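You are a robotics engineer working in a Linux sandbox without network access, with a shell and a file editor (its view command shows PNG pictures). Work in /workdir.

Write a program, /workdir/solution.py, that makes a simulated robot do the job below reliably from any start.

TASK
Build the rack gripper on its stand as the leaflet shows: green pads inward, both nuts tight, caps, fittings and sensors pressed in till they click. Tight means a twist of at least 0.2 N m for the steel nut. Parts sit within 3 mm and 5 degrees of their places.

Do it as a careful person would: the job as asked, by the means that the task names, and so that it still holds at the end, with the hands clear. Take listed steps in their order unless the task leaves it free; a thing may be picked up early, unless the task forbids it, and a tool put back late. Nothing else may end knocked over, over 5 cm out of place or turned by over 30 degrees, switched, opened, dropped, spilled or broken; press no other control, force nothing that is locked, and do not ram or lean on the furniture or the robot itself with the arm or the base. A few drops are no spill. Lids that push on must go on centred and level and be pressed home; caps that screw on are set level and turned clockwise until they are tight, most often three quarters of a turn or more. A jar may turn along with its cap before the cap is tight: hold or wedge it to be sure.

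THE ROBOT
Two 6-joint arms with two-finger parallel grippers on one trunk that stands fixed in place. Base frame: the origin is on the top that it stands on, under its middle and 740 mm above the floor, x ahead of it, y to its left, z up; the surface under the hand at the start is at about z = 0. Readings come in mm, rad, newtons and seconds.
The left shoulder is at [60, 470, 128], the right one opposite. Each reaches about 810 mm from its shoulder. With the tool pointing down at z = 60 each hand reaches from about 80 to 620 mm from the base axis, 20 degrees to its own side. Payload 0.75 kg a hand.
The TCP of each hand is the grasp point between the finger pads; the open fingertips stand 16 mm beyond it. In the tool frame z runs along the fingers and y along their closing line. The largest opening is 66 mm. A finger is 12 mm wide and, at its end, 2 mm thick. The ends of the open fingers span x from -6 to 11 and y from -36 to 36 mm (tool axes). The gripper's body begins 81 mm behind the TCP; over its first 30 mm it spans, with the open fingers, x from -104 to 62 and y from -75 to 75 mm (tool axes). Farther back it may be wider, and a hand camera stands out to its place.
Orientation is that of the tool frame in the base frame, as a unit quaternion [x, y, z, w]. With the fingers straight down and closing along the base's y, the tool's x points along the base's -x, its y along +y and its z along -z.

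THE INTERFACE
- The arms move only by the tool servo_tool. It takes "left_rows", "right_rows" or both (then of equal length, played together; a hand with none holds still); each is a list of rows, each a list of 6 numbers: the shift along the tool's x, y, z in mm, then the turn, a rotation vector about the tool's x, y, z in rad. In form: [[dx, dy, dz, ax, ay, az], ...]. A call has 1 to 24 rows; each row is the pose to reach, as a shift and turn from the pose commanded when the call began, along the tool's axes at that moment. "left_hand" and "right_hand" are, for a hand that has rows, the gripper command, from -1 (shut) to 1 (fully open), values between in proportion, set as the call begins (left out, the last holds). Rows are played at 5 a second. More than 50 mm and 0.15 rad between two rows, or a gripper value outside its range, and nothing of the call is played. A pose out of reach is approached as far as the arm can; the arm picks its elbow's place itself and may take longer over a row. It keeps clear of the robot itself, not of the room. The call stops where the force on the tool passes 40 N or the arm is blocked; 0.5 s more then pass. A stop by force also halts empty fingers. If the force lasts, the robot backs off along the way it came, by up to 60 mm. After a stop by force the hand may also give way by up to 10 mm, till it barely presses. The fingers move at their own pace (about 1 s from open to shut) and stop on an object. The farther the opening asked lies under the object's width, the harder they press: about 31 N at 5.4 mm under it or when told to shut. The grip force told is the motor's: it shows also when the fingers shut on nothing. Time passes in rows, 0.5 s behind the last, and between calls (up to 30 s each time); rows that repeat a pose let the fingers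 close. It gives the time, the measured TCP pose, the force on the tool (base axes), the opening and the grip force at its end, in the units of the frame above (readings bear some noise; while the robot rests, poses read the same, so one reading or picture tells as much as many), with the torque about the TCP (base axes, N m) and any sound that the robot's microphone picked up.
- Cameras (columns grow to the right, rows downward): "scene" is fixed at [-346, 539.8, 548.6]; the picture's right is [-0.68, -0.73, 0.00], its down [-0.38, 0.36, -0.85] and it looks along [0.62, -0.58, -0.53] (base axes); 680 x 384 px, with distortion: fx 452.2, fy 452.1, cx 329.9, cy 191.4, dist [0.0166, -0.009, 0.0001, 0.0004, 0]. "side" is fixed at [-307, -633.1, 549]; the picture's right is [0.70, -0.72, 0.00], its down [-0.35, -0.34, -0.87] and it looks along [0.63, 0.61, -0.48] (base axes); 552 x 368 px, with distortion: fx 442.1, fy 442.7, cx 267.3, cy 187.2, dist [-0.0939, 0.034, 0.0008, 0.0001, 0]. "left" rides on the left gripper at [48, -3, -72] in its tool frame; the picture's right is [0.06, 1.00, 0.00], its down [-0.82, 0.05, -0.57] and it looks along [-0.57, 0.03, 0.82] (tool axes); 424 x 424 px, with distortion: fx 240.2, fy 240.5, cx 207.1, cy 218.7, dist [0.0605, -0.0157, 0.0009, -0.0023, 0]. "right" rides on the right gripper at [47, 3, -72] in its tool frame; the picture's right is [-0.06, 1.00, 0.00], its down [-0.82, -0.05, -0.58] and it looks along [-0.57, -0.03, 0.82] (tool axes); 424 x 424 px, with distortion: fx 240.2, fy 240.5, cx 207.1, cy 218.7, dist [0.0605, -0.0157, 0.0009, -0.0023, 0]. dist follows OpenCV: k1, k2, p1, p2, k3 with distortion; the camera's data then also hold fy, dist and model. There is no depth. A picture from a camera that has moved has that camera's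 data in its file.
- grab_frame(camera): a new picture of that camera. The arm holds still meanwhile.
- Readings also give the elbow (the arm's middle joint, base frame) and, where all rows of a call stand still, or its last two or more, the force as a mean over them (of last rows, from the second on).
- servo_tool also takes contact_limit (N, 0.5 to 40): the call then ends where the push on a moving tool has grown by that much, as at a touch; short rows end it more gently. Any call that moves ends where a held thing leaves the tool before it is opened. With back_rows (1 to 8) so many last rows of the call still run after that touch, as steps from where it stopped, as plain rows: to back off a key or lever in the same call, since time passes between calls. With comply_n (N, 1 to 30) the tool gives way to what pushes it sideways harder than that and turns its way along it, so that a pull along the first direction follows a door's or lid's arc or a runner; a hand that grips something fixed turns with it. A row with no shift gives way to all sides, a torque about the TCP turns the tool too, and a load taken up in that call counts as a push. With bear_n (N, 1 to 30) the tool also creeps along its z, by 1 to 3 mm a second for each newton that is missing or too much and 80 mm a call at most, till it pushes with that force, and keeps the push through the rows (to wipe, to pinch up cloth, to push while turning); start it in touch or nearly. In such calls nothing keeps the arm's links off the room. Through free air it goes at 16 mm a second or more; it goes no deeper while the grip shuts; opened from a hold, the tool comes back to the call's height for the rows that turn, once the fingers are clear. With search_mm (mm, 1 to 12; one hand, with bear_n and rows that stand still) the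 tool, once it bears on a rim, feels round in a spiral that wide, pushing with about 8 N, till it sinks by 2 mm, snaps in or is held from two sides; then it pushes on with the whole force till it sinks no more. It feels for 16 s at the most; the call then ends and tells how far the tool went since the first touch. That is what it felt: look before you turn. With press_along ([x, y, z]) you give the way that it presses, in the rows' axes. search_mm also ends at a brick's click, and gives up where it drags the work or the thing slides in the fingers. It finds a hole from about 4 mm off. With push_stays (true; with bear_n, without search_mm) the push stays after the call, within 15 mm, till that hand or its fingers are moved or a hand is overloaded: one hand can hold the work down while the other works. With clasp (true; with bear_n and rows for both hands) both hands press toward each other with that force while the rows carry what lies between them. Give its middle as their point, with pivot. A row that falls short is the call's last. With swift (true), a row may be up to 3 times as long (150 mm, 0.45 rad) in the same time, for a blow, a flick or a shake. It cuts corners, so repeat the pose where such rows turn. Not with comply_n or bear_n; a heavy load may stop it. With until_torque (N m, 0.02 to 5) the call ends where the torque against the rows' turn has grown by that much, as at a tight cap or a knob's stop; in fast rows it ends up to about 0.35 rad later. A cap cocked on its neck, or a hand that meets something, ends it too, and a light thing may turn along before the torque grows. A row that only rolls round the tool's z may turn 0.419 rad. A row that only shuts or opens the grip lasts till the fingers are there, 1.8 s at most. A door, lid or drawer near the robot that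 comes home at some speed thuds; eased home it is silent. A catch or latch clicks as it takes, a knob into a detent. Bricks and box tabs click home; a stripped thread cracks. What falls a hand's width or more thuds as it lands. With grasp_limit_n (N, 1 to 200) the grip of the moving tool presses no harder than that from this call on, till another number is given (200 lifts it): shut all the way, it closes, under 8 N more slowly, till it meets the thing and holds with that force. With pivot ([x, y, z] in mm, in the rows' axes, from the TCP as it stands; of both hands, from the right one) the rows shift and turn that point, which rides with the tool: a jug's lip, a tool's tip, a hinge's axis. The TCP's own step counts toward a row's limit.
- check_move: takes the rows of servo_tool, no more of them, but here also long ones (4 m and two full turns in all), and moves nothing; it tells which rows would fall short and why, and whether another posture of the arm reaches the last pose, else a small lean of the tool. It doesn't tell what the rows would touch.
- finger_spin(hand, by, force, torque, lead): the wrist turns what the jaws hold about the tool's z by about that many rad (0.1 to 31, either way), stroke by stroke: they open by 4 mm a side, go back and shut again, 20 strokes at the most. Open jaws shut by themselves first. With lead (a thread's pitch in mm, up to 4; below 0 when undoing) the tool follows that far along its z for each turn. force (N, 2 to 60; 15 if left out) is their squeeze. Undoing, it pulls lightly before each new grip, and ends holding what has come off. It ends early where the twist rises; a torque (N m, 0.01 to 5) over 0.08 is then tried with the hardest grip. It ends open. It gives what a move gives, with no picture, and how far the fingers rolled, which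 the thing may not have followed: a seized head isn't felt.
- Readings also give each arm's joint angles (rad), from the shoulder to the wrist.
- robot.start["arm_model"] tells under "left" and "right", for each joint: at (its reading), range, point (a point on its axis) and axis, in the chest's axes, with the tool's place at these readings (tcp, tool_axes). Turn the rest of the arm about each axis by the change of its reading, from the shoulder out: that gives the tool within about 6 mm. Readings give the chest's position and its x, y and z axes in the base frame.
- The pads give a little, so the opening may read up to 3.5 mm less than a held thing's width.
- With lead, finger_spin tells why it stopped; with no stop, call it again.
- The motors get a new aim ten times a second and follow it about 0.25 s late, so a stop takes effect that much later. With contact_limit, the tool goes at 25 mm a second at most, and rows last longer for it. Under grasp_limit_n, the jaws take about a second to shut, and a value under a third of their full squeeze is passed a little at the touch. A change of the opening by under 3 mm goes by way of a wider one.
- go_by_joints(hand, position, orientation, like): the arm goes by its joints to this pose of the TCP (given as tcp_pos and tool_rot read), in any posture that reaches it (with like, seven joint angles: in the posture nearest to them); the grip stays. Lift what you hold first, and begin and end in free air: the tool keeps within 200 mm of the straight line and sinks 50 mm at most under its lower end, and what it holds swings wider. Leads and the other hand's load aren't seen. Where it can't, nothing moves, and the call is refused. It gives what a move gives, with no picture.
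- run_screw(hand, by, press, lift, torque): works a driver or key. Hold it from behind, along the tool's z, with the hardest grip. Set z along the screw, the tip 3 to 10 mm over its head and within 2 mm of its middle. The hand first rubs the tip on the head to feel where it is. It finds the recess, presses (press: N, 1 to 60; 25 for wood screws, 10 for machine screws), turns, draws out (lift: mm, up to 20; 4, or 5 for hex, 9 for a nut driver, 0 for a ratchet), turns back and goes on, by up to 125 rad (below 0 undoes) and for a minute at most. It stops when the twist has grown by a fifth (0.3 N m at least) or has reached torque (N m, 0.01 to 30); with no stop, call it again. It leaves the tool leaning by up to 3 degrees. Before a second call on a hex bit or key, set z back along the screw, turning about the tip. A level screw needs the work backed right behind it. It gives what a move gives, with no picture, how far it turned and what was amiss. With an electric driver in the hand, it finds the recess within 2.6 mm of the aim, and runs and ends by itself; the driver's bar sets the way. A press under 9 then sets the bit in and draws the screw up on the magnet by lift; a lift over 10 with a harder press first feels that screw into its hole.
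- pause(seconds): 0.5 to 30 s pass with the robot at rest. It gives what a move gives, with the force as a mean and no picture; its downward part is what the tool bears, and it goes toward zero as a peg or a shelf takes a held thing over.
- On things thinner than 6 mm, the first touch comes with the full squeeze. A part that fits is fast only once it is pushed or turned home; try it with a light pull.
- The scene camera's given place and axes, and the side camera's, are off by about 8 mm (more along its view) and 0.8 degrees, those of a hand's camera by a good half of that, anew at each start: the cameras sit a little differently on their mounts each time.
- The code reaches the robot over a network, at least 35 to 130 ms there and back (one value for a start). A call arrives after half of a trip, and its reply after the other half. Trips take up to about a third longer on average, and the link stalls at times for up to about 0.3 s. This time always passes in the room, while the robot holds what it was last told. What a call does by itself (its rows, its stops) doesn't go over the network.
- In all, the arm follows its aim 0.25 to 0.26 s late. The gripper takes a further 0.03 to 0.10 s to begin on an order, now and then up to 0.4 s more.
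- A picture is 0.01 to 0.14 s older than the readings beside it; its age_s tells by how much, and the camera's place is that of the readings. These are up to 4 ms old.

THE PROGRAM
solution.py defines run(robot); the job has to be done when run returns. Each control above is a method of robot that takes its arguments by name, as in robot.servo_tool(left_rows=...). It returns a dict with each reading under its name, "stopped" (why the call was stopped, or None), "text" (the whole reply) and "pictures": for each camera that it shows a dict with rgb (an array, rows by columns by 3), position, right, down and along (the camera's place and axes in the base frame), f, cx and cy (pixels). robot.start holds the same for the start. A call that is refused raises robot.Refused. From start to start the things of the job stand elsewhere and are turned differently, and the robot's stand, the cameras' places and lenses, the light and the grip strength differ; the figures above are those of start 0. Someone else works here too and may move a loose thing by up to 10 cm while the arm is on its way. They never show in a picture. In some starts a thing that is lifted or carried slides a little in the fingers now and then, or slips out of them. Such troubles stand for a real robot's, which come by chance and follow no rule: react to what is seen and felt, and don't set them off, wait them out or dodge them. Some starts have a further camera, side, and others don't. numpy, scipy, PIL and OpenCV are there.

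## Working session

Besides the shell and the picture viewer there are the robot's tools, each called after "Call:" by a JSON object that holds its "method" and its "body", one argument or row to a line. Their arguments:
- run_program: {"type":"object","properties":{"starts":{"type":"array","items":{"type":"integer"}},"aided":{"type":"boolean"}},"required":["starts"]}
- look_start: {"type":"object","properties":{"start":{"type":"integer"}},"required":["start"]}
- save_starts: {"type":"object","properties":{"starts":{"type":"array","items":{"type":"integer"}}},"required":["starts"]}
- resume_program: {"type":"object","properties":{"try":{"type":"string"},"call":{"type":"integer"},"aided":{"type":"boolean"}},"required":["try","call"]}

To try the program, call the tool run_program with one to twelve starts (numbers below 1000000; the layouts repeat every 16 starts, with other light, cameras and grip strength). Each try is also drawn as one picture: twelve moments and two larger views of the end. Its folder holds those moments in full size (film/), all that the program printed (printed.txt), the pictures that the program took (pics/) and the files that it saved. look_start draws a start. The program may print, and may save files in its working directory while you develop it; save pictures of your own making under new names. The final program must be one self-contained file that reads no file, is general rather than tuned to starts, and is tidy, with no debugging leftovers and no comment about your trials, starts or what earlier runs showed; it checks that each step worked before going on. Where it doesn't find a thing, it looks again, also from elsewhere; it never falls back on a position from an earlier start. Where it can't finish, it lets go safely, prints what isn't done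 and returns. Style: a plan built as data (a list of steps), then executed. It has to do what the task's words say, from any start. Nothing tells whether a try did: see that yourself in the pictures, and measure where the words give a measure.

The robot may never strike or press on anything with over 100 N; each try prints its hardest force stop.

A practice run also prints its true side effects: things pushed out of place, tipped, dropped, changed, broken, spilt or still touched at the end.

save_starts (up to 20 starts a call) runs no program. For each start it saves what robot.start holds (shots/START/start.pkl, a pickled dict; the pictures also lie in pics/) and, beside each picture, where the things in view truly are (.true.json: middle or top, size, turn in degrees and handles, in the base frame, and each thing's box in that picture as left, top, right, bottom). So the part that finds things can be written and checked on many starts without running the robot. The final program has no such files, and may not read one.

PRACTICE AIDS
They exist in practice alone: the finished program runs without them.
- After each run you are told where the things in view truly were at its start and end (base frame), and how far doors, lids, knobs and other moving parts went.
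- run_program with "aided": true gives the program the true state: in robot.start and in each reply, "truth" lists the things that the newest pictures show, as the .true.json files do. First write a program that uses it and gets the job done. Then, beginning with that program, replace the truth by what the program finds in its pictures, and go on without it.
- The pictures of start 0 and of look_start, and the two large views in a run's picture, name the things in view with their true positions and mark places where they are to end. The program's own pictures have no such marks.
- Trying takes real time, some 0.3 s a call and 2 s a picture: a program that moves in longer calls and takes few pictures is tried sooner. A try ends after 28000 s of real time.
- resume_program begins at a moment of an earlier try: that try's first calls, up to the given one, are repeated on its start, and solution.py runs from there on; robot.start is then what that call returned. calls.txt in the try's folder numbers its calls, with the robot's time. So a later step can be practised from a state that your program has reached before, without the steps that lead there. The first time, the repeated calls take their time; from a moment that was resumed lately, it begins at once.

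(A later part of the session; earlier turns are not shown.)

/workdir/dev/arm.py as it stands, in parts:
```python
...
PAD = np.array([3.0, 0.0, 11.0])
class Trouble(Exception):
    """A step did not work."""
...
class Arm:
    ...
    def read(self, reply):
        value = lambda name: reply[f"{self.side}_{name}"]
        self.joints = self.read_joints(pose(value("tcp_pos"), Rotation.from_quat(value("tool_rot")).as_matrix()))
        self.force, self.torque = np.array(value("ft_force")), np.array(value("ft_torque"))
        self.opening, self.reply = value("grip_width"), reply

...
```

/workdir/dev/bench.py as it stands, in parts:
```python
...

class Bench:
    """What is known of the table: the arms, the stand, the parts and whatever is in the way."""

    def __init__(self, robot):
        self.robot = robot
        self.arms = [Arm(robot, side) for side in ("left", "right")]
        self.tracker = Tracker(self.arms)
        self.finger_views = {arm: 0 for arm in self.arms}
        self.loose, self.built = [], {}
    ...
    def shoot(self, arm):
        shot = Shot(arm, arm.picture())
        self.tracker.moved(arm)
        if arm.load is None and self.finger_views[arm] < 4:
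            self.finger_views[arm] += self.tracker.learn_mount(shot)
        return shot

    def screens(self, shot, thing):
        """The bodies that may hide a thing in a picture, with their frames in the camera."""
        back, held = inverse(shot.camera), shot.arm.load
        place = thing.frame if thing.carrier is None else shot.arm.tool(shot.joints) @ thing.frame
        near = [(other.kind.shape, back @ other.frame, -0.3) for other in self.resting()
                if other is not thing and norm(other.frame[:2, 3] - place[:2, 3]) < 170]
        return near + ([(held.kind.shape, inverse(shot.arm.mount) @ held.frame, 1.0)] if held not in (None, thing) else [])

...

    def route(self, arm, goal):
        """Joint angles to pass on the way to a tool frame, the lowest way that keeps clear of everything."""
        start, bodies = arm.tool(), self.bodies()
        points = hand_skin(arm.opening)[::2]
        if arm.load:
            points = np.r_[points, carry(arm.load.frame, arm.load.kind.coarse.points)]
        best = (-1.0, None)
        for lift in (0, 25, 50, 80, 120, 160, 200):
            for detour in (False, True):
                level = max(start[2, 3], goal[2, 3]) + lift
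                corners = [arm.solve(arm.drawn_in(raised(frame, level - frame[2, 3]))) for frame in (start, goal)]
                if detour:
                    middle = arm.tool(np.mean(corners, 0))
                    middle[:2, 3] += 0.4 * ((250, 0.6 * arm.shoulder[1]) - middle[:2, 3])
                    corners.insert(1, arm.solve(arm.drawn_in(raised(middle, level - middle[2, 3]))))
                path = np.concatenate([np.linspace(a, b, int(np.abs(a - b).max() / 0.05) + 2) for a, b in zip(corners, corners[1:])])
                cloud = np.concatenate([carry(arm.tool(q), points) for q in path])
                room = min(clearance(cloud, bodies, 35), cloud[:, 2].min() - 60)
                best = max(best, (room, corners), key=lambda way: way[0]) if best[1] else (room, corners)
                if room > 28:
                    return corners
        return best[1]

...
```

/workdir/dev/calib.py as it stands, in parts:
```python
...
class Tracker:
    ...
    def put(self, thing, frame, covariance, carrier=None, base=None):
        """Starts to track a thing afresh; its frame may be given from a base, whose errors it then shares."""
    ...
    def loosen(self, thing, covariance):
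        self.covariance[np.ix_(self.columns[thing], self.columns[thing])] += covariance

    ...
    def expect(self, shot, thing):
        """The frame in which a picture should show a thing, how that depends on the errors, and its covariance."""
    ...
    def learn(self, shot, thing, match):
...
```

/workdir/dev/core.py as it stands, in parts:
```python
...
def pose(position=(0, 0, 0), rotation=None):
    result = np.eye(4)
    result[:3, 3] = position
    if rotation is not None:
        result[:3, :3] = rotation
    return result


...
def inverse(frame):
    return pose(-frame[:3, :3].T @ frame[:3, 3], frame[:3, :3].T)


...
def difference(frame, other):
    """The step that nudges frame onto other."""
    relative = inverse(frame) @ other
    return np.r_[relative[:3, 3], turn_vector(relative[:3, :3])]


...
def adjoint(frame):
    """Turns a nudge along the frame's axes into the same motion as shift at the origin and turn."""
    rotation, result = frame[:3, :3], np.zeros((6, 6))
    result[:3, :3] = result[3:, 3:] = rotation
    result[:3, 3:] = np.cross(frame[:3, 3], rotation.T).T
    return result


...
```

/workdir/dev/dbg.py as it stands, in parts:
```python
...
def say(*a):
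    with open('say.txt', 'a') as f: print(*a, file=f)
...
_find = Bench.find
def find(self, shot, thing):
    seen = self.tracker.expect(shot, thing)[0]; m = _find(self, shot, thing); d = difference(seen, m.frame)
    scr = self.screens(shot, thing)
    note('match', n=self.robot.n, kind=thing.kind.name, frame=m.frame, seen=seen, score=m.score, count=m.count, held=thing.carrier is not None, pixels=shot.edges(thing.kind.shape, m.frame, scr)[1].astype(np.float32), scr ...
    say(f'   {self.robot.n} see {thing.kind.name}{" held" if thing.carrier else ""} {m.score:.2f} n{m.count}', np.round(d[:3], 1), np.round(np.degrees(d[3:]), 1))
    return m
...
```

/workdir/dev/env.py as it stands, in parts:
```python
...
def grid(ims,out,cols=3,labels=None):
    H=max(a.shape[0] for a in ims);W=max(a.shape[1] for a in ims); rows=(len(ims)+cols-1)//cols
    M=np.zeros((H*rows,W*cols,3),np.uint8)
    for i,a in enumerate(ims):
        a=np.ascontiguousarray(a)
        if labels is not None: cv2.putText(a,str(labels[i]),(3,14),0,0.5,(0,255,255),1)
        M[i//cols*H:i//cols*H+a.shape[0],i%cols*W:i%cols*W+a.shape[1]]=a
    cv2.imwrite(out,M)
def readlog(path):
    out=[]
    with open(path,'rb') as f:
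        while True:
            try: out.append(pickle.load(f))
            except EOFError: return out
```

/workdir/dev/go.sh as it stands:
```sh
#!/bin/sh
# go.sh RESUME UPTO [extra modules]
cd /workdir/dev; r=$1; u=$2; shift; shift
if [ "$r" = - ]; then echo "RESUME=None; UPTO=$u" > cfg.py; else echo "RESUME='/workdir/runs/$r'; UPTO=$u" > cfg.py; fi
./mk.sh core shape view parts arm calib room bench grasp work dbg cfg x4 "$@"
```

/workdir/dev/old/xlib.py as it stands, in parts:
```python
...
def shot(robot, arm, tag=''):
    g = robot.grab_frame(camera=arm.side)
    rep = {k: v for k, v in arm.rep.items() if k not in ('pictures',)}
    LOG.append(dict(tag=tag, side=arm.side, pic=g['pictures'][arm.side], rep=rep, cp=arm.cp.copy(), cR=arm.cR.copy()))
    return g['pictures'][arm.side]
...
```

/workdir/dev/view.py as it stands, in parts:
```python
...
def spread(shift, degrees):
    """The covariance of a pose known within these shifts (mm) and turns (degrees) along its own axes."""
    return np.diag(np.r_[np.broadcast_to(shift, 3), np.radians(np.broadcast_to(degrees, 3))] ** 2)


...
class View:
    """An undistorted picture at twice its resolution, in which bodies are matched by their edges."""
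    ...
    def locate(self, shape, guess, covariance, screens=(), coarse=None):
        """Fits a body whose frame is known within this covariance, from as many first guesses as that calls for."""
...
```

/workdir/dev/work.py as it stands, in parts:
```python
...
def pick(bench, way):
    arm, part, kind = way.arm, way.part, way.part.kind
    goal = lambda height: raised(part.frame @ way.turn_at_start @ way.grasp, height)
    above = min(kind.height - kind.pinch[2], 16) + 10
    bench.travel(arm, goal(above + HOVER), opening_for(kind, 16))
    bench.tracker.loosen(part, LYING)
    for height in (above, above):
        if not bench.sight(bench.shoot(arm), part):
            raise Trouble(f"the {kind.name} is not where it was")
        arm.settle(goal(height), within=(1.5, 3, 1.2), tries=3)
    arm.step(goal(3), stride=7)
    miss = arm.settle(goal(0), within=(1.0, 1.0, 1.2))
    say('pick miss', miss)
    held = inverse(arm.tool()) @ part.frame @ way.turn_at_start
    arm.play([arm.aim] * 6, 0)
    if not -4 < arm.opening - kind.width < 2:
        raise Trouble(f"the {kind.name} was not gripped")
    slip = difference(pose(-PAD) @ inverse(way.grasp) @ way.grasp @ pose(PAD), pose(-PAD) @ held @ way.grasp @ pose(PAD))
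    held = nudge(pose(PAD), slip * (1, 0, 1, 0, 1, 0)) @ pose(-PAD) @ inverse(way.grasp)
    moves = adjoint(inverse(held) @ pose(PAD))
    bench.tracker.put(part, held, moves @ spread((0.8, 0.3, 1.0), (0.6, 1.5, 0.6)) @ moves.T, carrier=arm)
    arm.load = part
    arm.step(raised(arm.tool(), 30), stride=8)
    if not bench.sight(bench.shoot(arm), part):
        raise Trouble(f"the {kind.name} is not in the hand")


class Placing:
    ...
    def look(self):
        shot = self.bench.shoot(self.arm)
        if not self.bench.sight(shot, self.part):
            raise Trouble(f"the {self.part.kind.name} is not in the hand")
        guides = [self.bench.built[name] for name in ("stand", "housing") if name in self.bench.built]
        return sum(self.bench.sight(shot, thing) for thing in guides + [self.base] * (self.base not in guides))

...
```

```bash
cd /workdir/dev; cat > sv.py <<'E'
# sv.py run n1 n2 ... : pictures with matches; options: -z zoom crop around the finger tips, -r raw
exec(open('/workdir/dev/env.py').read())
args=[a for a in sys.argv[1:] if not a.startswith('-')]; opts=[a for a in sys.argv[1:] if a.startswith('-')]
run=glob.glob('/workdir/runs/'+args[0]+'*')[0]; L=readlog(run+'/log.pkl'); ims=[]; labs=[]
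pics=[e for e in L if e['tag']=='pic']
want=[pics[-int(a[1:])]['n'] if a[0]=='l' else int(a) for a in args[1:]]
for n in want:
    p=[e for e in pics if e['n']==n][0]; v=View(p['pic']); sc=4 if '-z' in opts else 2 if len(want)<=2 else 1.25
    a=cv2.resize(np.clip(v.rgb,0,255).astype(np.uint8)[:,:,::-1],None,fx=sc,fy=sc,interpolation=cv2.INTER_CUBIC)
    if '-g' in opts: a=(255*(a/255.)**0.6).astype(np.uint8)
    if '-r' not in opts:
        for k,m in enumerate(e for e in L if e['tag']=='match' and e['n']==n):
            for u in m['pixels']: cv2.circle(a,tuple(np.round((u+0.5)*sc-0.5).astype(int)),1 if sc>=2 else 0,[(0,255,0),(255,0,255),(0,255,255),(0,0,255),(255,255,0)][k%5],-1)
    if '-z' in opts: a=a[90*4:240*4,132*4:282*4]
    ims.append(np.ascontiguousarray(a[::-1,::-1])); labs.append(n)
grid(ims,'/workdir/v/o.png',2 if len(ims) in (2,4) else min(3,len(ims)),labs)
E
cat ../runs/009_start0/say.txt | cut -c1-170; python3 sv.py 009 l2 l1
```

```text
16
 1 r rows 8   pad [ 245.4 -403.1  260.8] lag [-18  -1  -4  10   5 -11] F [7.9 3.7 6.5] w 66.0 
 2 l rows 5   pad [277.   78.8 272.3] lag [  0   3 -12   6   8   0] F [ -8.7  16.4 -12.3] w 66.0 
   3 see stand 0.79 n420 [-0.  -0.   1.4] [-0.2  0.1 -0. ]
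   3 see wrist plate 0.73 n204 [-4.7 -6.9 -2. ] [-0.2  0.4 -3.1]
   3 see housing 0.69 n478 [-1.   2.1  1.1] [ 0.1  0.3 -0.8]
   3 see cover 0.00 n0 [0. 0. 0.] [0. 0. 0.]
   3 see jaw 0.00 n0 [0. 0. 0.] [0. 0. 0.]
   3 see jaw 0.00 n0 [0. 0. 0.] [0. 0. 0.]
 4 l rows 18   pad [391.6 172.  249.4] lag [  1  29 -16  -3  13  -1] F [ 14.4 -13.5   9.7] w 66.0 
   5 see stand 0.70 n527 [-3.9 -1.7 -0.5] [-0.2  0.1 -0. ]
   5 see wrist plate 0.64 n123 [ 2.3 -2.4  0.4] [-0.1 -0.  -0.3]
   5 see housing 0.64 n684 [-0.  -0.6 -0.5] [-0.1  0.   0.2]
   5 see cover 0.00 n0 [0. 0. 0.] [0. 0. 0.]
   5 see jaw 0.57 n359 [ 2.7 -7.1 -1.1] [-0.   0.2  0.3]
   5 see jaw 0.00 n0 [0. 0. 0.] [0. 0. 0.]
 6 l rows 8   pad [279.  231.  270.1] lag [ 4 15 -9 -1  8  5] F [ 8.7 -6.7  7.7] w 66.0 
   7 see stand 0.69 n471 [-0.2 -1.1  1.7] [-0.1  0.   0.1]
   7 see wrist plate 0.83 n69 [-0.4  0.2 -1.3] [-0.   0.1  0.1]
   7 see housing 0.79 n255 [-0.1  0.2 -0.1] [-0.   0.  -0.1]
   7 see cover 0.79 n94 [-0.6 -0.4  0.3] [0.1 0.  0. ]
   7 see jaw 0.00 n0 [0. 0. 0.] [0. 0. 0.]
   7 see jaw 0.52 n310 [ 4.6  1.  -1.3] [-0.1 -0.1  0. ]
 8 l rows 15   pad [255.2  58.5 154.1] lag [ -2  12 -14   4  14  -3] F [  5.7 -10.2   4.5] w 66.0 
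   9 see stand 0.75 n422 [2.1 0.3 1.5] [-0.  -0.3  0. ]
   9 see wrist plate 0.77 n64 [ 0.   0.6 -0.3] [-0.1  0.   0.1]
   9 see housing 0.72 n233 [ 0.2 -0.5 -1.3] [-0.1 -0.1 -0. ]
   9 see cover 0.77 n16 [ 0.1 -0.3 -1. ] [-0.1  0.2 -0.1]
   9 see jaw 0.00 n0 [0. 0. 0.] [0. 0. 0.]
   9 see jaw 0.00 n0 [0. 0. 0.] [0. 0. 0.]
 10 l rows 15   pad [327.8 140.1 136.7] lag [-5 23 -5  0  1 -2] F [  9.9 -12.9   2.8] w 66.0 
   11 see stand 0.71 n439 [-0.2 -1.7  1.2] [-0.   0.1  0.1]
   11 see wrist plate 0.00 n0 [0. 0. 0.] [0. 0. 0.]
   11 see housing 0.82 n158 [ 0.4 -0.1 -1.4] [-0.1 -0.1 -0.1]
   11 see cover 0.00 n0 [0. 0. 0.] [0. 0. 0.]
   11 see jaw 0.71 n174 [ 0.3 -1.4 -1.1] [-0.1  0.1 -0.5]
   11 see jaw 0.49 n161 [-0.1 -0.9 -0.9] [-0.  -0.1 -0.1]
 12 l rows 11   pad [403.9  60.2 164.9] lag [ 1 -8  5 -4  2 -6] F [-12.2  17.7  -6.8] w 66.0 
   13 see stand 0.73 n416 [-0.3 -0.8  0.9] [-0.2 -0.   0.1]
   13 see wrist plate 0.74 n27 [-0.5 -0.2 -1.7] [ 0.1  0.2 -0.1]
   13 see housing 0.59 n20 [0.  0.1 0.1] [ 0.  0. -0.]
   13 see cover 0.00 n0 [0. 0. 0.] [0. 0. 0.]
   13 see jaw 0.64 n297 [ 0.1  1.  -0.8] [-0.   0.1  0.2]
   13 see jaw 0.00 n0 [0. 0. 0.] [0. 0. 0.]
left [ 0.75  0.13  0.6  -0.24  0.36 -1.43] [314.83  39.22   0.65]
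 14 l rows 23   pad [246.9 401.  259.8] lag [ 13  10  -7 -12   5  20] F [ 6.8 -3.4  7.9] w 66.0 
 15 r rows 10   pad [287.  -70.7 274.3] lag [-2 -9 -1  0  1 -2] F [ -8.2 -16.6 -11.7] w 66.0 
   16 see stand 0.74 n502 [ -4.  -18.9  -2. ] [-3.2  1.6  0.1]
   16 see wrist plate 0.00 n0 [0. 0. 0.] [0. 0. 0.]
   16 see housing 0.00 n0 [0. 0. 0.] [0. 0. 0.]
   16 see cover 0.00 n0 [0. 0. 0.] [0. 0. 0.]
   16 see jaw 0.00 n0 [0. 0. 0.] [0. 0. 0.]
   16 see jaw 0.26 n59 [-0.9  3.4  0.8] [0.  0.1 0.1]
 17 r rows 17   pad [ 381.1 -132.8  248.9] lag [ 1 25 -6  2  5  5] F [14.9 16.3 10.4] w 66.0 
   18 see stand 0.66 n528 [ 1.4 -1.1 -1.8] [ 0.   0.2 -0. ]
   18 see wrist plate 0.72 n204 [-0.2 -0.  -2.9] [0.  0.5 0. ]
   18 see housing 0.38 n1097 [ 0.  -0.1 -0.6] [ 0.  -0.2  0. ]
   18 see cover 0.70 n90 [ 0.9  0.  -0.3] [-0.   0.1 -0. ]
   18 see jaw 0.61 n17 [ 1.2  3.5 -1.2] [ 0.2  0.3 -0. ]
   18 see jaw 0.00 n0 [0. 0. 0.] [0. 0. 0.]
 19 r rows 8   pad [ 249.8 -150.9  268.9] lag [-2 16 -3 -6 -1 -2] F [ 6.8 11.3  7. ] w 66.0 
   20 see stand 0.68 n529 [-0.3 -0.5 -0.3] [-0.1 -0.  -0.1]
   20 see wrist plate 0.70 n204 [-0.1 -0.1 -1.6] [-0.   0.2 -0. ]
   20 see housing 0.36 n413 [-0.1 -0.2 -0.4] [ 0.  -0.1  0. ]
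   20 see cover 0.67 n247 [-0.1  0.  -0.1] [-0.  0. -0.]
   20 see jaw 0.00 n0 [0. 0. 0.] [0. 0. 0.]
   20 see jaw 0.00 n0 [0. 0. 0.] [0. 0. 0.]
 21 r rows 9   pad [249.8 -21.7 150.3] lag [ 3  7  5 -4 -3  4] F [ 3.7 11.5  2.4] w 66.0 
   22 see stand 0.71 n461 [-1.5 -0.1  0.8] [ 0.  -0.1  0.1]
   22 see wrist plate 0.00 n0 [0. 0. 0.] [0. 0. 0.]
   22 see housing 0.00 n0 [0. 0. 0.] [0. 0. 0.]
   22 see cover 0.72 n112 [-0.6  0.1 -1.1] [-0.1  0.1  0.1]
   22 see jaw 0.00 n0 [0. 0. 0.] [0. 0. 0.]
   22 see jaw 0.00 n0 [0. 0. 0.] [0. 0. 0.]
 23 r rows 11   pad [329.6 -72.5 153.9] lag [  5 -14  13  -4  -7   6] F [ -9.5 -14.7  -4.5] w 66.0 
   24 see stand 0.69 n437 [ 0.3 -0.3  0.6] [-0.1 -0.1  0. ]
   24 see wrist plate 0.77 n171 [-0.2 -0.2 -1.1] [-0.   0.1 -0. ]
   24 see housing 0.44 n994 [-0.1 -0.2 -0.3] [ 0.  -0.1  0. ]
   24 see cover 0.75 n247 [ 0.2 -0.1 -0.2] [-0.  0. -0.]
   24 see jaw 0.00 n0 [0. 0. 0.] [0. 0. 0.]
   24 see jaw 0.00 n0 [0. 0. 0.] [0. 0. 0.]
 25 r rows 9   pad [382.7 -32.5 166.6] lag [  1   0 -11  -1  13   4] F [ -8.1 -14.2  -4.6] w 66.0 
   26 see stand 0.61 n428 [ 1.2 -0.1 -0.4] [-0.1 -0.1  0.1]
   26 see wrist plate 0.00 n0 [0. 0. 0.] [0. 0. 0.]
   26 see housing 0.45 n925 [-0.2 -0.4 -0.9] [-0.1 -0.1  0.1]
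   26 see cover 0.00 n0 [0. 0. 0.] [0. 0. 0.]
   26 see jaw 0.00 n0 [0. 0. 0.] [0. 0. 0.]
   26 see jaw 0.00 n0 [0. 0. 0.] [0. 0. 0.]
right [-1.71 -0.52  1.07  3.89 -0.38 -0.4 ] [315.37  39.78   0.88]
== checkpoint cal call 26 time 47.1
##### wrist plate
way left 2.0768602252303126 lean 0.0 yaw -90.0531122426457
 27 r rows 21   pad [ 246.2 -402.4  258.7] lag [-13   2   2   8  -2 -16] F [5.8 4.  6.6] w 66.0 
 28 l rows 20 open 66  pad [327.2 290.5  64.5] lag [  7 -12  -4  -8  -1  13] F [ 3.1 -1.4  5.7] w 66.0 
   29 see wrist plate 0.87 n159 [-1.5  5.2 -0.6] [ 0.4 -0.1  0.2]
 30 l rows 4   pad [326.3 290.8  21.2] lag [  8 -16  -6 -14   7  14] F [ 2.5 -0.6  6.3] w 66.0 
   31 see wrist plate 0.79 n158 [0.2 0.4 0.1] [-0.  -0.2 -0. ]
 32 l rows 1   pad [326.4 292.   19.3] lag [  3 -13  -8 -12  10  13] F [ 1.3 -0.6  5.3] w 66.0 
 33 l rows 1   pad [326.2 291.8  18.8] lag [  8 -12  -7 -12   8  17] F [1.  1.5 5. ] w 66.0 
 34 l rows 1   pad [326.3 289.8  20.4] lag [  5 -11   5  -9   3   9] F [-7.1  4.8  0. ] w 66.0 
 35 l rows 3   pad [326.5 288.4  10.3] lag [ -2 -14  -8  -5   2   8] F [ 2.1 -1.4  5.6] w 66.0 
 36 l rows 1   pad [325.1 289.5   6.5] lag [  0 -13 -10 -16  10   9] F [ 2.  -2.   6.1] w 66.0 
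pick miss [0.97 0.43 0.56]
 37 l rows 6 open 0  pad [325.9 290.3   5.9] lag [ -2 -11 -11  -5   9   3] F [0.3 0.3 8.5] w 49.2 
 38 l rows 6   pad [325.6 290.8  35.5] lag [  2  19  10 -10  -2  11] F [-0.8  1.3 -9.1] w 49.2 
   39 see wrist plate held 0.83 n145 [1.4 0.  0.7] [-0.3  0.4  0.1]
 41 l rows 26   pad [315.2  42.3 114.7] lag [  2 -11  16   1  -8  -4] F [-8.5 15.8 -5.8] w 49.2 
   42 see wrist plate held 0.24 n144 [-0.4  0.1  0.1] [ 0.   0.2 -0. ]
```

View /workdir/v/o.png

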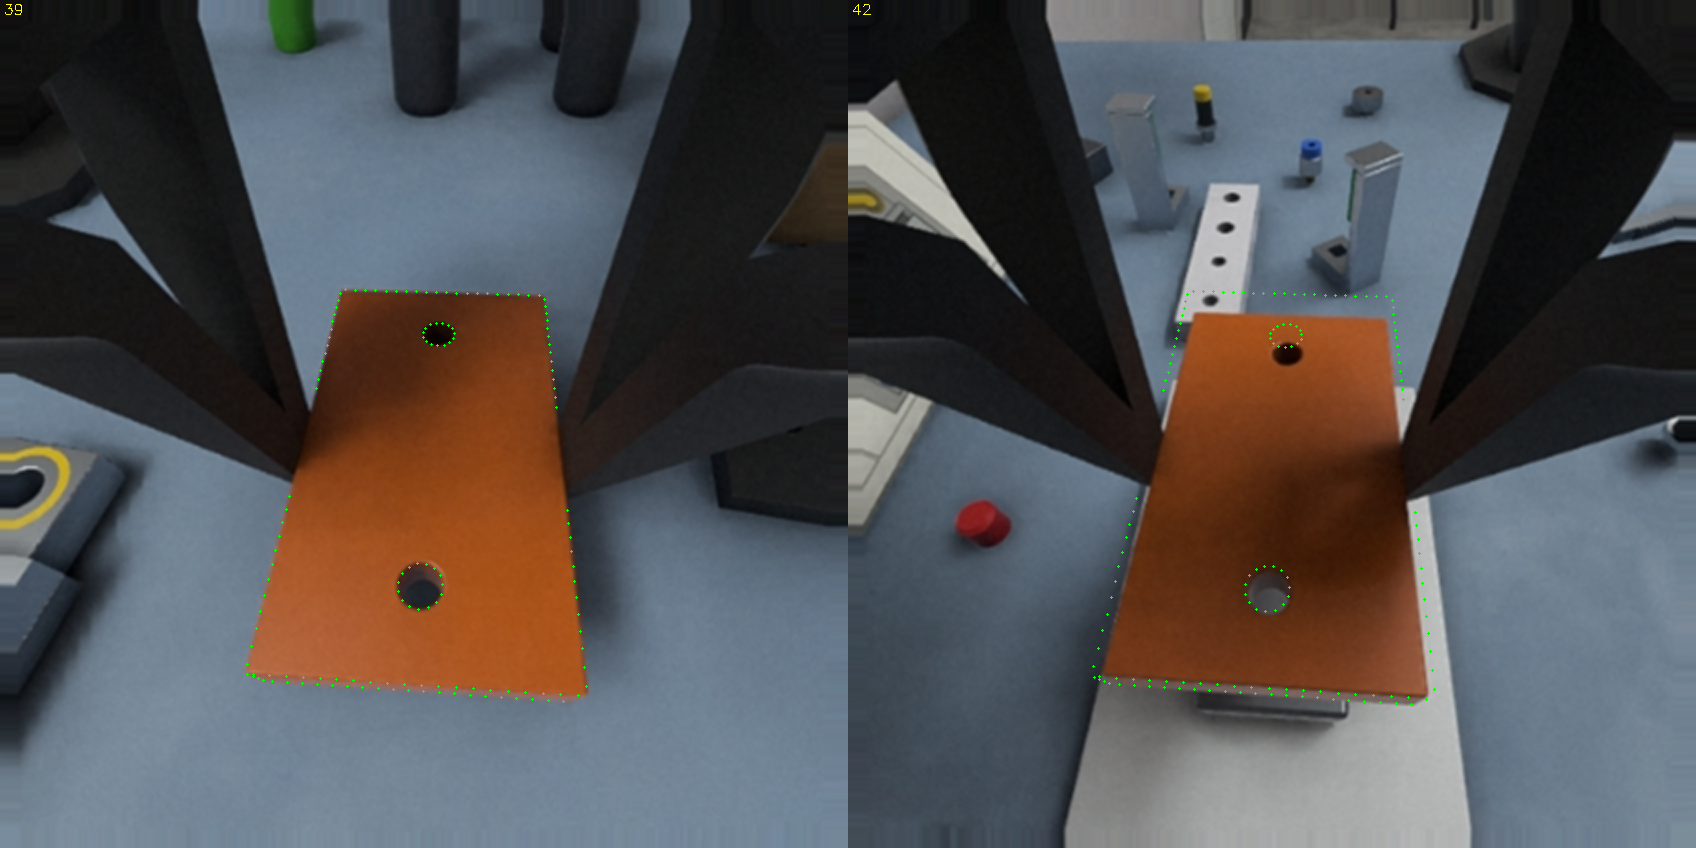

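```bash
cd /workdir/dev; python3 - <<'E'
s=open('bench.py').read()
a=s.index("    def find(self"); b=s.index("    def route(")
s=s[:a]+'''    def find(self, shot, thing, slack=0.0):
        seen, _, covariance = self.tracker.expect(shot, thing)
        return shot.locate(thing.kind.shape, seen, covariance + slack, self.screens(shot, thing), thing.kind.coarse)

    def sight(self, shot, thing, least=0.42, slack=None):
        """Matches a thing where it is expected, or within some slack of that, and learns from it if it is there."""
        match = self.find(shot, thing)
        if slack is not None and match.score < 0.8:
            wider = self.find(shot, thing, slack)
            if wider.score > max(match.score + 0.06, least):
                self.tracker.loosen(thing, slack)
                match = wider
        if match.score < least or match.count < 25:
            return False
        self.tracker.learn(shot, thing, match)
        return True

    def sight_load(self, shot):
        """Matches the part in the hand, which may have slid in the fingers."""
        part = shot.arm.load
        self.tracker.loosen(part, about_pads(part.frame, spread((0.15, 0.05, 0.15), (0.1, 0.3, 0.1))))
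        return self.sight(shot, part, slack=about_pads(part.frame, spread((3, 0.3, 3), (1, 6, 1))))

'''+s[b:]
s=s.replace('''class Bench:''','''def about_pads(held, covariance):
    """A covariance given at the finger pads, as that of a part held in this frame."""
    moves = adjoint(inverse(held) @ pose(PAD))
    return moves @ covariance @ moves.T


class Bench:''')
open('bench.py','w').write(s)
s=open('work.py').read()
s=s.replace('''    moves = adjoint(inverse(held) @ pose(PAD))
    bench.tracker.put(part, held, moves @ spread((0.8, 0.3, 1.0), (0.6, 1.5, 0.6)) @ moves.T, carrier=arm)''','''    bench.tracker.put(part, held, about_pads(held, spread((0.8, 0.3, 1.0), (0.6, 1.5, 0.6))), carrier=arm)''')
s=s.replace('''    if not bench.sight(bench.shoot(arm), part):
        raise Trouble(f"the {kind.name} is not in the hand")''','''    if not bench.sight_load(bench.shoot(arm)):
        raise Trouble(f"the {kind.name} is not in the hand")''')
s=s.replace("if not self.bench.sight(shot, self.part):","if not self.bench.sight_load(shot):")
s=s.replace("slip = difference(pose(-PAD) @ inverse(way.grasp) @ way.grasp @ pose(PAD), pose(-PAD) @ held @ way.grasp @ pose(PAD))","slip = difference(pose(PAD), held @ way.grasp @ pose(PAD))")
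open('work.py','w').write(s)
s=open('dbg.py').read()
s=s.replace("def find(self, shot, thing):","def find(self, shot, thing, slack=0.0):").replace("_find(self, shot, thing)","_find(self, shot, thing, slack)")
s=s.replace("""    say(f'   {self.robot.n} see {thing.kind.name}{" held" if thing.carrier else ""}""","""    if m.count: say(f'   {self.robot.n} see {thing.kind.name}{" held" if thing.carrier else ""}{" wide" * np.ndim(slack)}""").replace('{" wide" * np.ndim(slack)}','{" wide" * (np.ndim(slack) > 0)}')
open('dbg.py','w').write(s)
E
./go.sh 009_start0/cp_26.pkl 3
```

```text
1161 /workdir/solution.py
```

Call:
{"method": "resume_program", "body": {
  "try": "009_start0",
  "call": 26,
  "aided": true
}}

```text
start 0: the program crashed; ended at 192 s after 124 calls; force stops 0; side effects: rg pinion is still touched; picture: runs/010_start0/film.png
truly, at the start (base frame, mm): wrist plate middle [326.0, 291.0, 5.0], turned 90.0 degrees; gripper housing middle [148.0, 258.0, 9.0], turned -8.0 degrees; brass pinion middle [415.0, 123.0, 11.0], turned 45.0 degrees; gripper cover middle [449.0, 315.0, 4.0], turned -9.0 degrees; toothed jaw middle [52.0, -212.0, 21.0], turned -155.0 degrees; gripper finger middle [413.0, -223.0, 40.0], turned 84.0 degrees; toothed jaw middle [527.0, -286.0, 21.0], turned 154.0 degrees; gripper finger middle [286.0, -163.0, 40.0], turned 125.0 degrees; steel nut middle [263.0, -384.0, 8.0], turned -147.0 degrees; finger cap middle [443.0, 17.0, 8.0], turned -137.0 degrees; air fitting middle [118.0, 107.0, 14.0], turned 63.0 degrees; jaw sensor middle [136.0, -38.0, 20.0], turned 119.0 degrees; steel nut middle [182.0, -135.0, 8.0], turned -54.0 degrees; finger cap middle [127.0, -114.0, 8.0], turned -100.0 degrees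; air fitting middle [310.0, -267.0, 14.0], turned -112.0 degrees; jaw sensor middle [398.0, -329.0, 20.0], turned -81.0 degrees
truly, at the end (base frame, mm): wrist plate middle [315.0, 40.0, 39.0], turned -90.0 degrees; gripper housing middle [314.0, 41.0, 76.0], turned -90.0 degrees; brass pinion middle [318.0, 39.0, 94.0], turned 135.0 degrees; gripper cover middle [449.0, 315.0, 4.0], turned -9.0 degrees; toothed jaw middle [52.0, -212.0, 21.0], turned -155.0 degrees; gripper finger middle [413.0, -223.0, 40.0], turned 84.0 degrees; toothed jaw middle [527.0, -286.0, 21.0], turned 154.0 degrees; gripper finger middle [286.0, -163.0, 40.0], turned 125.0 degrees; steel nut middle [263.0, -384.0, 8.0], turned -147.0 degrees; finger cap middle [443.0, 17.0, 8.0], turned -137.0 degrees; air fitting middle [118.0, 107.0, 14.0], turned 63.0 degrees; jaw sensor middle [136.0, -38.0, 20.0], turned 119.0 degrees; steel nut middle [182.0, -135.0, 8.0], turned -54.0 degrees; finger cap middle [127.0, -114.0, 8.0], turned -100.0 degrees; air fitting middle [310.0, -267.0, 14.0], turned -112.0 degrees; jaw sensor middle [398.0, -329.0, 20.0], turned -81.0 degrees
Traceback (most recent call last):
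  File "solution.py", line 1161, in run
    say('#####', step.name); mount(b, step); checkpoint(b, step.name)
                             ~~~~~^^^^^^^^^
  File "solution.py", line 1043, in mount
    placing.align(step.entry + 5)
    ~~~~~~~~~~~~~^^^^^^^^^^^^^^^^
  File "solution.py", line 984, in align
    self.look()
    ~~~~~~~~~^^
  File "solution.py", line 978, in look
    raise Trouble(f"the {self.part.kind.name} is not in the hand")
<run_path>.Trouble: the pinion is not in the hand
```

```bash
cd /workdir/dev; sed -n '/held 0/,$p' ../runs/010_start0/say.txt | cut -c1-330 | grep -v '^ *[0-9]* r rows' | head -120
```

```text
   39 see wrist plate held 0.83 n144 [ 2.5  0.  -0.2] [-0.2 -0.1  0.3]
 41 l rows 26   pad [315.5  41.1 115.9] lag [ 3 -5  3  2  3 -4] F [-8.  15.2 -4.6] w 49.2 
   42 see wrist plate held 0.28 n145 [-0.4  0.2  0. ] [ 0.   0.7 -0.1]
   42 see wrist plate held wide 0.86 n148 [-0.3  0.  -5.9] [ 0.2  2.5 -0.1]
   42 see stand 0.89 n69 [ 1.5 -3.6  0.3] [-0.4 -0.2  0.1]
 43 l rows 1   pad [315.1  41.2  92.7] lag [ -4  43 -22   6  19  -1] F [ 11.2 -17.4   0.6] w 49.2 
 44 l rows 1   pad [314.8  42.7  93.7] lag [-3 32 -4  3  4  0] F [  9.1 -17.5   0.6] w 49.2 
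 45 l rows 2   pad [315.5  43.1  96. ] lag [  4 -13  19  -3  -7   1] F [-8.  14.8 -4.5] w 49.2 
 46 l rows 1   pad [315.3  41.   93.7] lag [ 3 -8  8 -1  3  1] F [-9.5 15.7 -5. ] w 49.2 
 47 l rows 2   pad [314.1  42.8  89.5] lag [-3 31 -1  3  4  3] F [ 10.5 -18.2   1. ] w 49.2 
 48 l rows 1   pad [314.5  42.3  95.2] lag [-4 29  6  5  8 -3] F [-0.4  0.4 -6.1] w 49.2 
 49 l rows 1   pad [315.4  41.1  94.6] lag [ -3  30 -12   2  13  -8] F [  8.6 -15.6   0.4] w 49.2 
 50 l rows 1   pad [315.2  40.6  94.6] lag [ -4  28 -14   1  12  -5] F [  8.2 -15.1   1.6] w 49.2 
   51 see wrist plate held 0.86 n148 [-0.  0.  0.] [ 0.1  0.1 -0. ]
   51 see stand 0.92 n92 [ 0.4 -1.4 -0. ] [-0.  0.  0.]
align miss [2.71 0.93 0.21]
 52 l rows 1   pad [313.8  43.6  90.1] lag [ -1  35 -15   1  14  -1] F [  9.7 -18.4   0.5] w 49.2 
 53 l rows 2   pad [316.8  38.9  96.6] lag [-2 33  3  2  9 -3] F [-0.9 -0.1 -6.9] w 49.2 
 54 l rows 1   pad [315.4  39.7  94.1] lag [ -2  33 -10   2   7  -3] F [  9.5 -16.6   0.1] w 49.2 
 55 l rows 1   pad [314.3  41.8  93.5] lag [-3 31 -8  0 -3 -1] F [  8.9 -14.8  -0.5] w 49.2 
 56 l rows 1   pad [315.4  41.9  93.4] lag [-3 31 -7  0  5 -4] F [  9.7 -15.8   1. ] w 49.2 
   57 see wrist plate held 0.85 n148 [-0.  0.  0.] [ 0.  0. -0.]
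   57 see stand 0.91 n92 [ 0.1 -0.2  0. ] [ 0.  0. -0.]
align miss [2.75 0.14 0.44]
 58 l rows 1   pad [313.2  43.4  93.3] lag [ 2 30 -6  2 -4  0] F [ 10.3 -14.6  -1.7] w 49.2 
 59 l rows 1   pad [314.1  42.1  93.4] lag [-3 30 -6  2  8  1] F [  7.1 -12.4  -0.5] w 49.2 
 60 l rows 1   pad [314.8  41.1  95.5] lag [-3 -8 11  1 -5  2] F [-9.  14.  -4.5] w 49.2 
 61 l rows 1   pad [316.5  41.2  95.5] lag [-1 -6  0 -3  4  3] F [-6.8 10.3 -2.7] w 49.2 
 62 l rows 1   pad [316.7  40.8  94.1] lag [  2  -3 -15   1   8   0] F [-0.3  0.2  1.6] w 49.2 
 63 l rows 1   pad [315.2  43.   93.2] lag [  2  -4 -13   8   1   0] F [ 2.1 -2.1  2.1] w 49.2 
 64 l rows 1   pad [314.2  42.8  92.8] lag [  2  -5 -12   7  10  -1] F [ 1.3 -2.   2.3] w 49.2 
   65 see wrist plate held 0.85 n148 [-0.  0.  0.] [ 0.  0. -0.]
   65 see stand 0.92 n91 [-0.  -0.2  0.1] [0. 0. 0.]
align miss [1.57 0.65 0.66]
 66 l rows 2   pad [312.9  42.7  87.9] lag [  4  31 -14   3  12   0] F [ 10.3 -15.3   1.5] w 49.2 
 67 l rows 2   pad [317.1  39.8  93. ] lag [-1 35  4 -3  8  0] F [-1.6  2.3 -7.6] w 49.2 
 68 l rows 1   pad [316.5  41.4  94.5] lag [ 4 31  5 -2 -8  1] F [ 4.9 -7.  -5.4] w 49.2 
 69 l rows 1   pad [316.   42.3  92.3] lag [ 5 32 -5 -1  3  6] F [ 11.4 -16.4   0.9] w 49.2 
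 70 l rows 1   pad [314.8  41.5  92.6] lag [ 4 31 13  0  2  5] F [-0.4  0.2 -7.1] w 49.2 
   71 see wrist plate held 0.85 n148 [-0.1 -0.  -0. ] [ 0.   0.3 -0. ]
   71 see stand 0.91 n92 [ 0.3 -0.3  0.2] [ 0.  0. -0.]
align miss [2.22 0.63 0.18]
== checkpoint aligned wrist plate call 71 time 95.7
 72 l rows 4   pad [314.6  40.4  89.6] lag [ 4 25 -8  6  6  4] F [ 11.  -15.3   2.4] w 49.2 
lower 40 at 46.5 [1.4  6.53 0.55]
 73 l rows 6   pad [314.4  40.6  89.4] lag [ -2 -16  -6  -2   4   1] F [-1.2  1.1  7.2] w 49.2 
lower 40 at 46.3 [1.45 6.34 0.99]
 74 l rows 5  {'bear_n': 6, 'search_mm': 4} pad [312.7  43.3  76.2] lag [0 0 0 0 0 0] F [ 4.1 -7.1  4.5] w 49.2 the left tool went since the first touch: [-1.6, 2.5, -13.4] | stopped in row 5 (left hand): it sank and bears again, or is held from two sides; the commanded pose is now the measured one
push at 33.1 [ 2.89 33.14  1.24]
 75 l rows 5  {'bear_n': 6} pad [313.6  42.2  69. ] lag [  0   2  23   1 -38   0] F [ 2.2 -3.   3.6] w 49.2 
push at 26.0 [ 1.45 26.02  1.98]
 76 l rows 3 open 58  pad [313.5  42.4  68.3] lag [ 0  0  3  0 -2  0] F [-0.5  1.1  2.8] w 58.2 
 77 l rows 5   pad [311.5  45.3  93.8] lag [  0  37  20  -1 -12   5] F [-1.3  1.8 -7.9] w 58.2 
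   79 see wrist plate 0.86 n147 [0.4 0.2 0.6] [ 0.1 -0.2  0.1]
== checkpoint wrist plate call 79 time 110.9
##### housing
way left 2.0150602683684866 lean 0.0 yaw -89.9987217513217
 80 l rows 13 open 66  pad [145.6 259.2  68.2] lag [ -5  -2   1   4  -4 -11] F [ 1.9 -0.8  6. ] w 66.0 
   81 see housing 0.72 n821 [-1.9  0.1  0.4] [0.3 0.2 0.2]
 82 l rows 4   pad [145.6 259.5  24.9] lag [-3 -3 -5  7  4 -8] F [ 1.8 -1.   5.3] w 66.0 
 83 l rows 1   pad [145.1 259.9  24.7] lag [-6 24 -3  3  3 -2] F [ 3.4 -9.5 -0.7] w 66.0 
 84 l rows 1   pad [148.1 258.3  27.7] lag [-2 24 11 -3  1 -5] F [-1.6  1.7 -8.6] w 66.0 
   85 see housing 0.69 n761 [ 0.2  0.6 -0. ] [ 0.2 -0.   0. ]
 86 l rows 5   pad [146.6 260.2  10.8] lag [ 3 -2 -5  0  4 -1] F [ 0.3 -2.2  6.6] w 66.0 
 87 l rows 1   pad [146.3 259.4   9.7] lag [-3  1 -4  5  7 -9] F [ 2.5 -2.6  5.1] w 66.0 
 88 l rows 1   pad [146.5 258.9   9.3] lag [ 0 19 -4 -1  6  5] F [ 1.3 -8.4 -0.8] w 66.0 
 89 l rows 1   pad [147.1 257.7  10.2] lag [-1 23  8  1  6 -5] F [ 1.1 -0.2 -6.8] w 66.0 
pick miss [0.39 0.67 0.28]
 90 l rows 6 open 0  pad [147.4 256.1  11.4] lag [-2 18  9 -1  1 -3] F [ 0.3 -3.8 -1.5] w 51.8 
 91 l rows 4   pad [145.7 258.6  36.8] lag [ -3  26  21  -1 -14  -2] F [ -1.5   0.5 -12.7] w 51.8 
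   92 see housing held 0.65 n672 [-1.2  0.  -0.7] [ 0.3  0.3 -0.1]
   92 see housing held wide 0.65 n672 [-1.2  0.  -0.7] [ 0.4  0.3 -0.1]
 93 l rows 14   pad [312.8  40.5 108.3] lag [-4  7 25  2 -8 -4] F [-10.4  17.3  -7.7] w 51.8 
   94 see housing held 0.63 n672 [-0.1 -0.   0.1] [-0.   0.1  0. ]
   94 see housing held wide 0.63 n672 [-0.1 -0.   0.1] [-0.   0.1  0. ]
 95 l rows 1   pad [313.6  39.2  95.2] lag [ 1 26 -3  2  6 -3] F [ 4.8 -7.8  0.6] w 51.8 
 96 l rows 1   pad [313.9  38.7  91. ] lag [-4 26 -2  1  6 -2] F [ 3.9 -8.   0.6] w 51.8 
 97 l rows 1   pad [314.6  39.4  90.3] lag [-3 26 14 -1  5  1] F [-3.   5.3 -5.1] w 51.8 
 98 l rows 1   pad [315.8  38.   90.5] lag [ 2 28 17  0  0 -2] F [-1.2  3.6 -4.4] w 51.8 
 99 l rows 1   pad [314.7  38.1  90.9] lag [  1  26  22   4 -11  -2] F [-6.3 10.9 -8.3] w 51.8 
   100 see housing held 0.61 n671 [-0.1  0.   0.1] [-0.  0. -0.]
   100 see housing held wide 0.61 n672 [-0.1  0.1  0.3] [-0.   0.2 -0.1]
   100 see stand 0.96 n28 [ 0.  -2.2  0.1] [-0.3  0.1  0.1]
align miss [1.46 1.03 0.27]
 101 l rows 1   pad [312.4  38.7  92.3] lag [ 1 27 20 -5 -9 -3] F [-7.1 11.7 -8.7] w 51.8 
 102 l rows 1   pad [313.9  39.4  89.6] lag [-3 26  3 -4  0  0] F [  5.6 -11.2   1.7] w 51.8 
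 103 l rows 1   pad [313.9  41.   89.7] lag [-2 26 17 -4  1  2] F [-3.1  3.9 -6.3] w 51.8 
 104 l rows 1   pad [315.4  39.6  91.2] lag [-1 26 19 -2  5  7] F [-6.8 10.5 -6.9] w 51.8 
 105 l rows 1   pad [317.1  37.   94.7] lag [ 3 27  9  1  5  2] F [-7.7 13.9 -8.2] w 51.8 
 106 l rows 1   pad [315.5  39.3  90.3] lag [ 3 27 -1  6  0  3] F [  9.9 -13.3   7.4] w 51.8 
 107 l rows 1   pad [313.4  40.2  90.8] lag [ 2 25 16  4  1  3] F [-6.5 13.  -8.1] w 51.8 
   108 see housing held 0.62 n673 [-0.1  0.  -0. ] [-0.   0.3 -0. ]
   108 see housing held wide 0.62 n673 [-0.1  0.   0. ] [-0.   0.4 -0. ]
   108 see stand 0.96 n28 [ 0.1 -0.4 -0.2] [-0. -0.  0.]
align miss [0.96 1.08 0.41]
 109 l rows 1   pad [313.1  39.6  89.3] lag [ 4 31  3  2  2  3] F [  7.4 -10.4   0. ] w 51.8 
 110 l rows 1   pad [314.1  39.   90.1] lag [-3 31 16  1  1  2] F [-6.9 10.5 -8.8] w 51.8 
 111 l rows 1   pad [314.8  39.7  90.6] lag [-1 31 22 -4 -4  3] F [-6.5 10.4 -8.5] w 51.8 
 112 l rows 1   pad [315.1  39.1  92.7] lag [ 3 32 17 -4  4  3] F [-5.8  9.9 -8.8] w 51.8 
 113 l rows 1   pad [315.   39.6  90.3] lag [ 3 27  7  0 -6  1] F [ 10.2 -15.8   4.7] w 51.8 
 114 l rows 1   pad [314.   39.4  90.5] lag [ 3 27 16  2 -5 -1] F [ 1.4 -2.  -2.8] w 51.8 
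 115 l rows 2   pad [312.8  39.   84.5] lag [ 2  9 23 -2 -8 -4] F [-10.1  16.5  -6.2] w 51.8 
   116 see housing held 0.61 n673 [-0.  -0.  -0.1] [-0.   0.2  0. ]
   116 see housing held wide 0.61 n673 [-0.  -0.  -0.1] [-0.   0.2  0. ]
   116 see stand 0.94 n59 [ 0.1 -0.3  0.5] [-0.1 -0.1 -0.1]
align miss [0.23 8.33 1.04]
 117 l rows 1   pad [312.8  40.3  81.9] lag [ 4 41  4 -6  2  0] F [  7.6 -14.9  -1.1] w 51.8 
 118 l rows 2   pad [313.8  39.5  84.3] lag [-5 54 14 -3  4 -1] F [ -3.2   2.9 -11.2] w 51.8 
 119 l rows 1   pad [314.1  38.9  85.6] lag [-5 67 12  0  7 -1] F [  7.6 -13.   -7.1] w 51.8 
 120 l rows 1   pad [316.2  39.5  96.8] lag [ 0 57 15 -7 10  4] F [ 0.  -1.8 -9. ] w 51.8 
 121 l rows 3   pad [316.7  37.6  90. ] lag [ 2  3 12 -2  4  3] F [-6.5  9.8  0. ] w 51.8 
 122 l rows 1   pad [315.1  38.5  89.9] lag [ 2  5 17  5 -8  4] F [-6.8 13.7 -2.9] w 51.8 
   123 see housing held 0.61 n672 [-0.  0. -0.] [-0.   0.1 -0. ]
   123 see housing held wide 0.61 n672 [-0. -0. -0.] [-0.   0.1  0. ]
   123 see stand 0.96 n27 [ 0.2 -0.1 -0.1] [-0. -0.  0.]
align miss [2.46 1.97 0.39]
== checkpoint aligned housing call 123 time 153.5
 124 l rows 2   pad [315.   38.3  89.8] lag [  5  14 -11   5  12   5] F [  8.6 -11.7  12.1] w 51.8 
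lower 30 at 37.9 [0.14 7.88 0.51]
 125 l rows 4   pad [315.1  38.   89.7] lag [  5 -18  -9   5  12   4] F [-2.7  6.5 16.4] w 51.8 
```

```bash
cd /workdir/dev; cat > t3.py <<'E'
exec(open('env.py').read())
L=[e for e in readlog(glob.glob('../runs/'+sys.argv[1]+'*')[0]+'/log.pkl') if e['tag']=='play' and int(sys.argv[2])<=e['n']<=int(sys.argv[3])]
f=lambda v:' '.join(f'{int(round(x*1e3)):4d}' for x in v)
for e in L: print(e['n'],len(e['rows']),'| daim',f(e['aim']-e['aim0']),'| dq',f(e['q']-e['q0']),'| lag',f(e['q']-e['aim']))
E
python3 t3.py 010 41 70; python3 sv.py 010 79 123 l1
```

```text
41 26 | daim -456  478 -976  -14  508 2691 | dq -445  454 -983   -6  512 2689 | lag    3   -5    3    2    3   -4
43 1 | daim   20  -47  100  -18 -111   16 | dq   10   -5   86  -14  -97   14 | lag   -4   43  -22    6   19   -1
44 1 | daim    1  -14   23   -2  -25    0 | dq    3  -26   40   -5  -40    1 | lag   -3   32   -4    3    4    0
45 2 | daim   -6   45  -32    9   22    0 | dq    0    0   -9    4   11    1 | lag    4  -13   19   -3   -7    1
46 1 | daim   -2   11   -9    0    4    0 | dq   -3   16  -19    2   14    0 | lag    3   -8    8   -1    3    1
47 2 | daim    7  -39   25   -7  -11   -7 | dq    1   -1   15   -3   -9   -5 | lag   -3   31   -1    3    4    3
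48 1 | daim    0    0  -24    0   16    0 | dq   -1   -2  -17    2   19   -6 | lag   -4   29    6    5    8   -3
49 1 | daim    1    0   19    0  -14    7 | dq    1    1    1   -3   -8    2 | lag   -3   30  -12    2   13   -8
50 1 | daim    0    0    5    0   -4    4 | dq    0   -2    4   -1   -6    7 | lag   -4   28  -14    1   12   -5
52 1 | daim    0   -8   17    0   -7    0 | dq   -1   -8   26    0   -8    0 | lag   -1   35  -15    1   14   -1
53 2 | daim    0    0  -35    0    0    0 | dq    0   -3  -17    1   -4   -2 | lag   -2   33    3    2    9   -3
54 1 | daim    0    0   20   -3    0    0 | dq    0    0    8   -3   -3    1 | lag   -2   33  -10    2    7   -3
55 1 | daim    2    0    3    0   14    0 | dq    1   -2    6   -2    4    1 | lag   -3   31   -8    0   -3   -1
56 1 | daim    0    0    0    7  -11    0 | dq   -1    0    1    7   -3   -2 | lag   -3   31   -7    0    5   -4
58 1 | daim   -4    0    0   -8   19   -8 | dq   -3   -7   11   -6    9   -7 | lag    2   30   -6    2   -4    0
59 1 | daim    5    0    0    0  -20    0 | dq    0    0    1    0   -8    0 | lag   -3   30   -6    2    8    1
60 1 | daim    0   37  -23    0   16    0 | dq    1   -1   -6   -1    3    1 | lag   -3   -8   11    1   -5    2
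61 1 | daim    0    6    0    7    0    0 | dq    2    7  -11    3    9    1 | lag   -1   -6    0   -3    4    3
62 1 | daim   -5    0   14    0   -6    0 | dq   -2    3   -1    4   -2   -2 | lag    2   -3  -15    1    8    0
63 1 | daim    0    0    3   -7   14    0 | dq    0   -1    5    0    7    0 | lag    2   -4  -13    8    1    0
64 1 | daim    0    0    0   -4   -9    0 | dq    0    0    2   -4    0   -1 | lag    2   -5  -12    7   10   -1
66 2 | daim   -3  -34   16    0  -16    0 | dq   -4   -5   24   -4  -17   -2 | lag    4   31  -14    3   12    0
67 2 | daim    8   -5  -33   10    0    7 | dq    3   -2  -14    4   -4    7 | lag   -1   35    4   -3    8    0
68 1 | daim   -5    0    0    0   24    0 | dq    0   -4    1    1    7    1 | lag    4   31    5   -2   -8    1
69 1 | daim   -1    0   16    0  -14   -7 | dq    0    1    6    1   -2   -2 | lag    5   32   -5   -1    3    6
70 1 | daim    0    0  -18   -7    0    0 | dq    0   -1    0   -6   -1   -1 | lag    4   31   13    0    2    5
```

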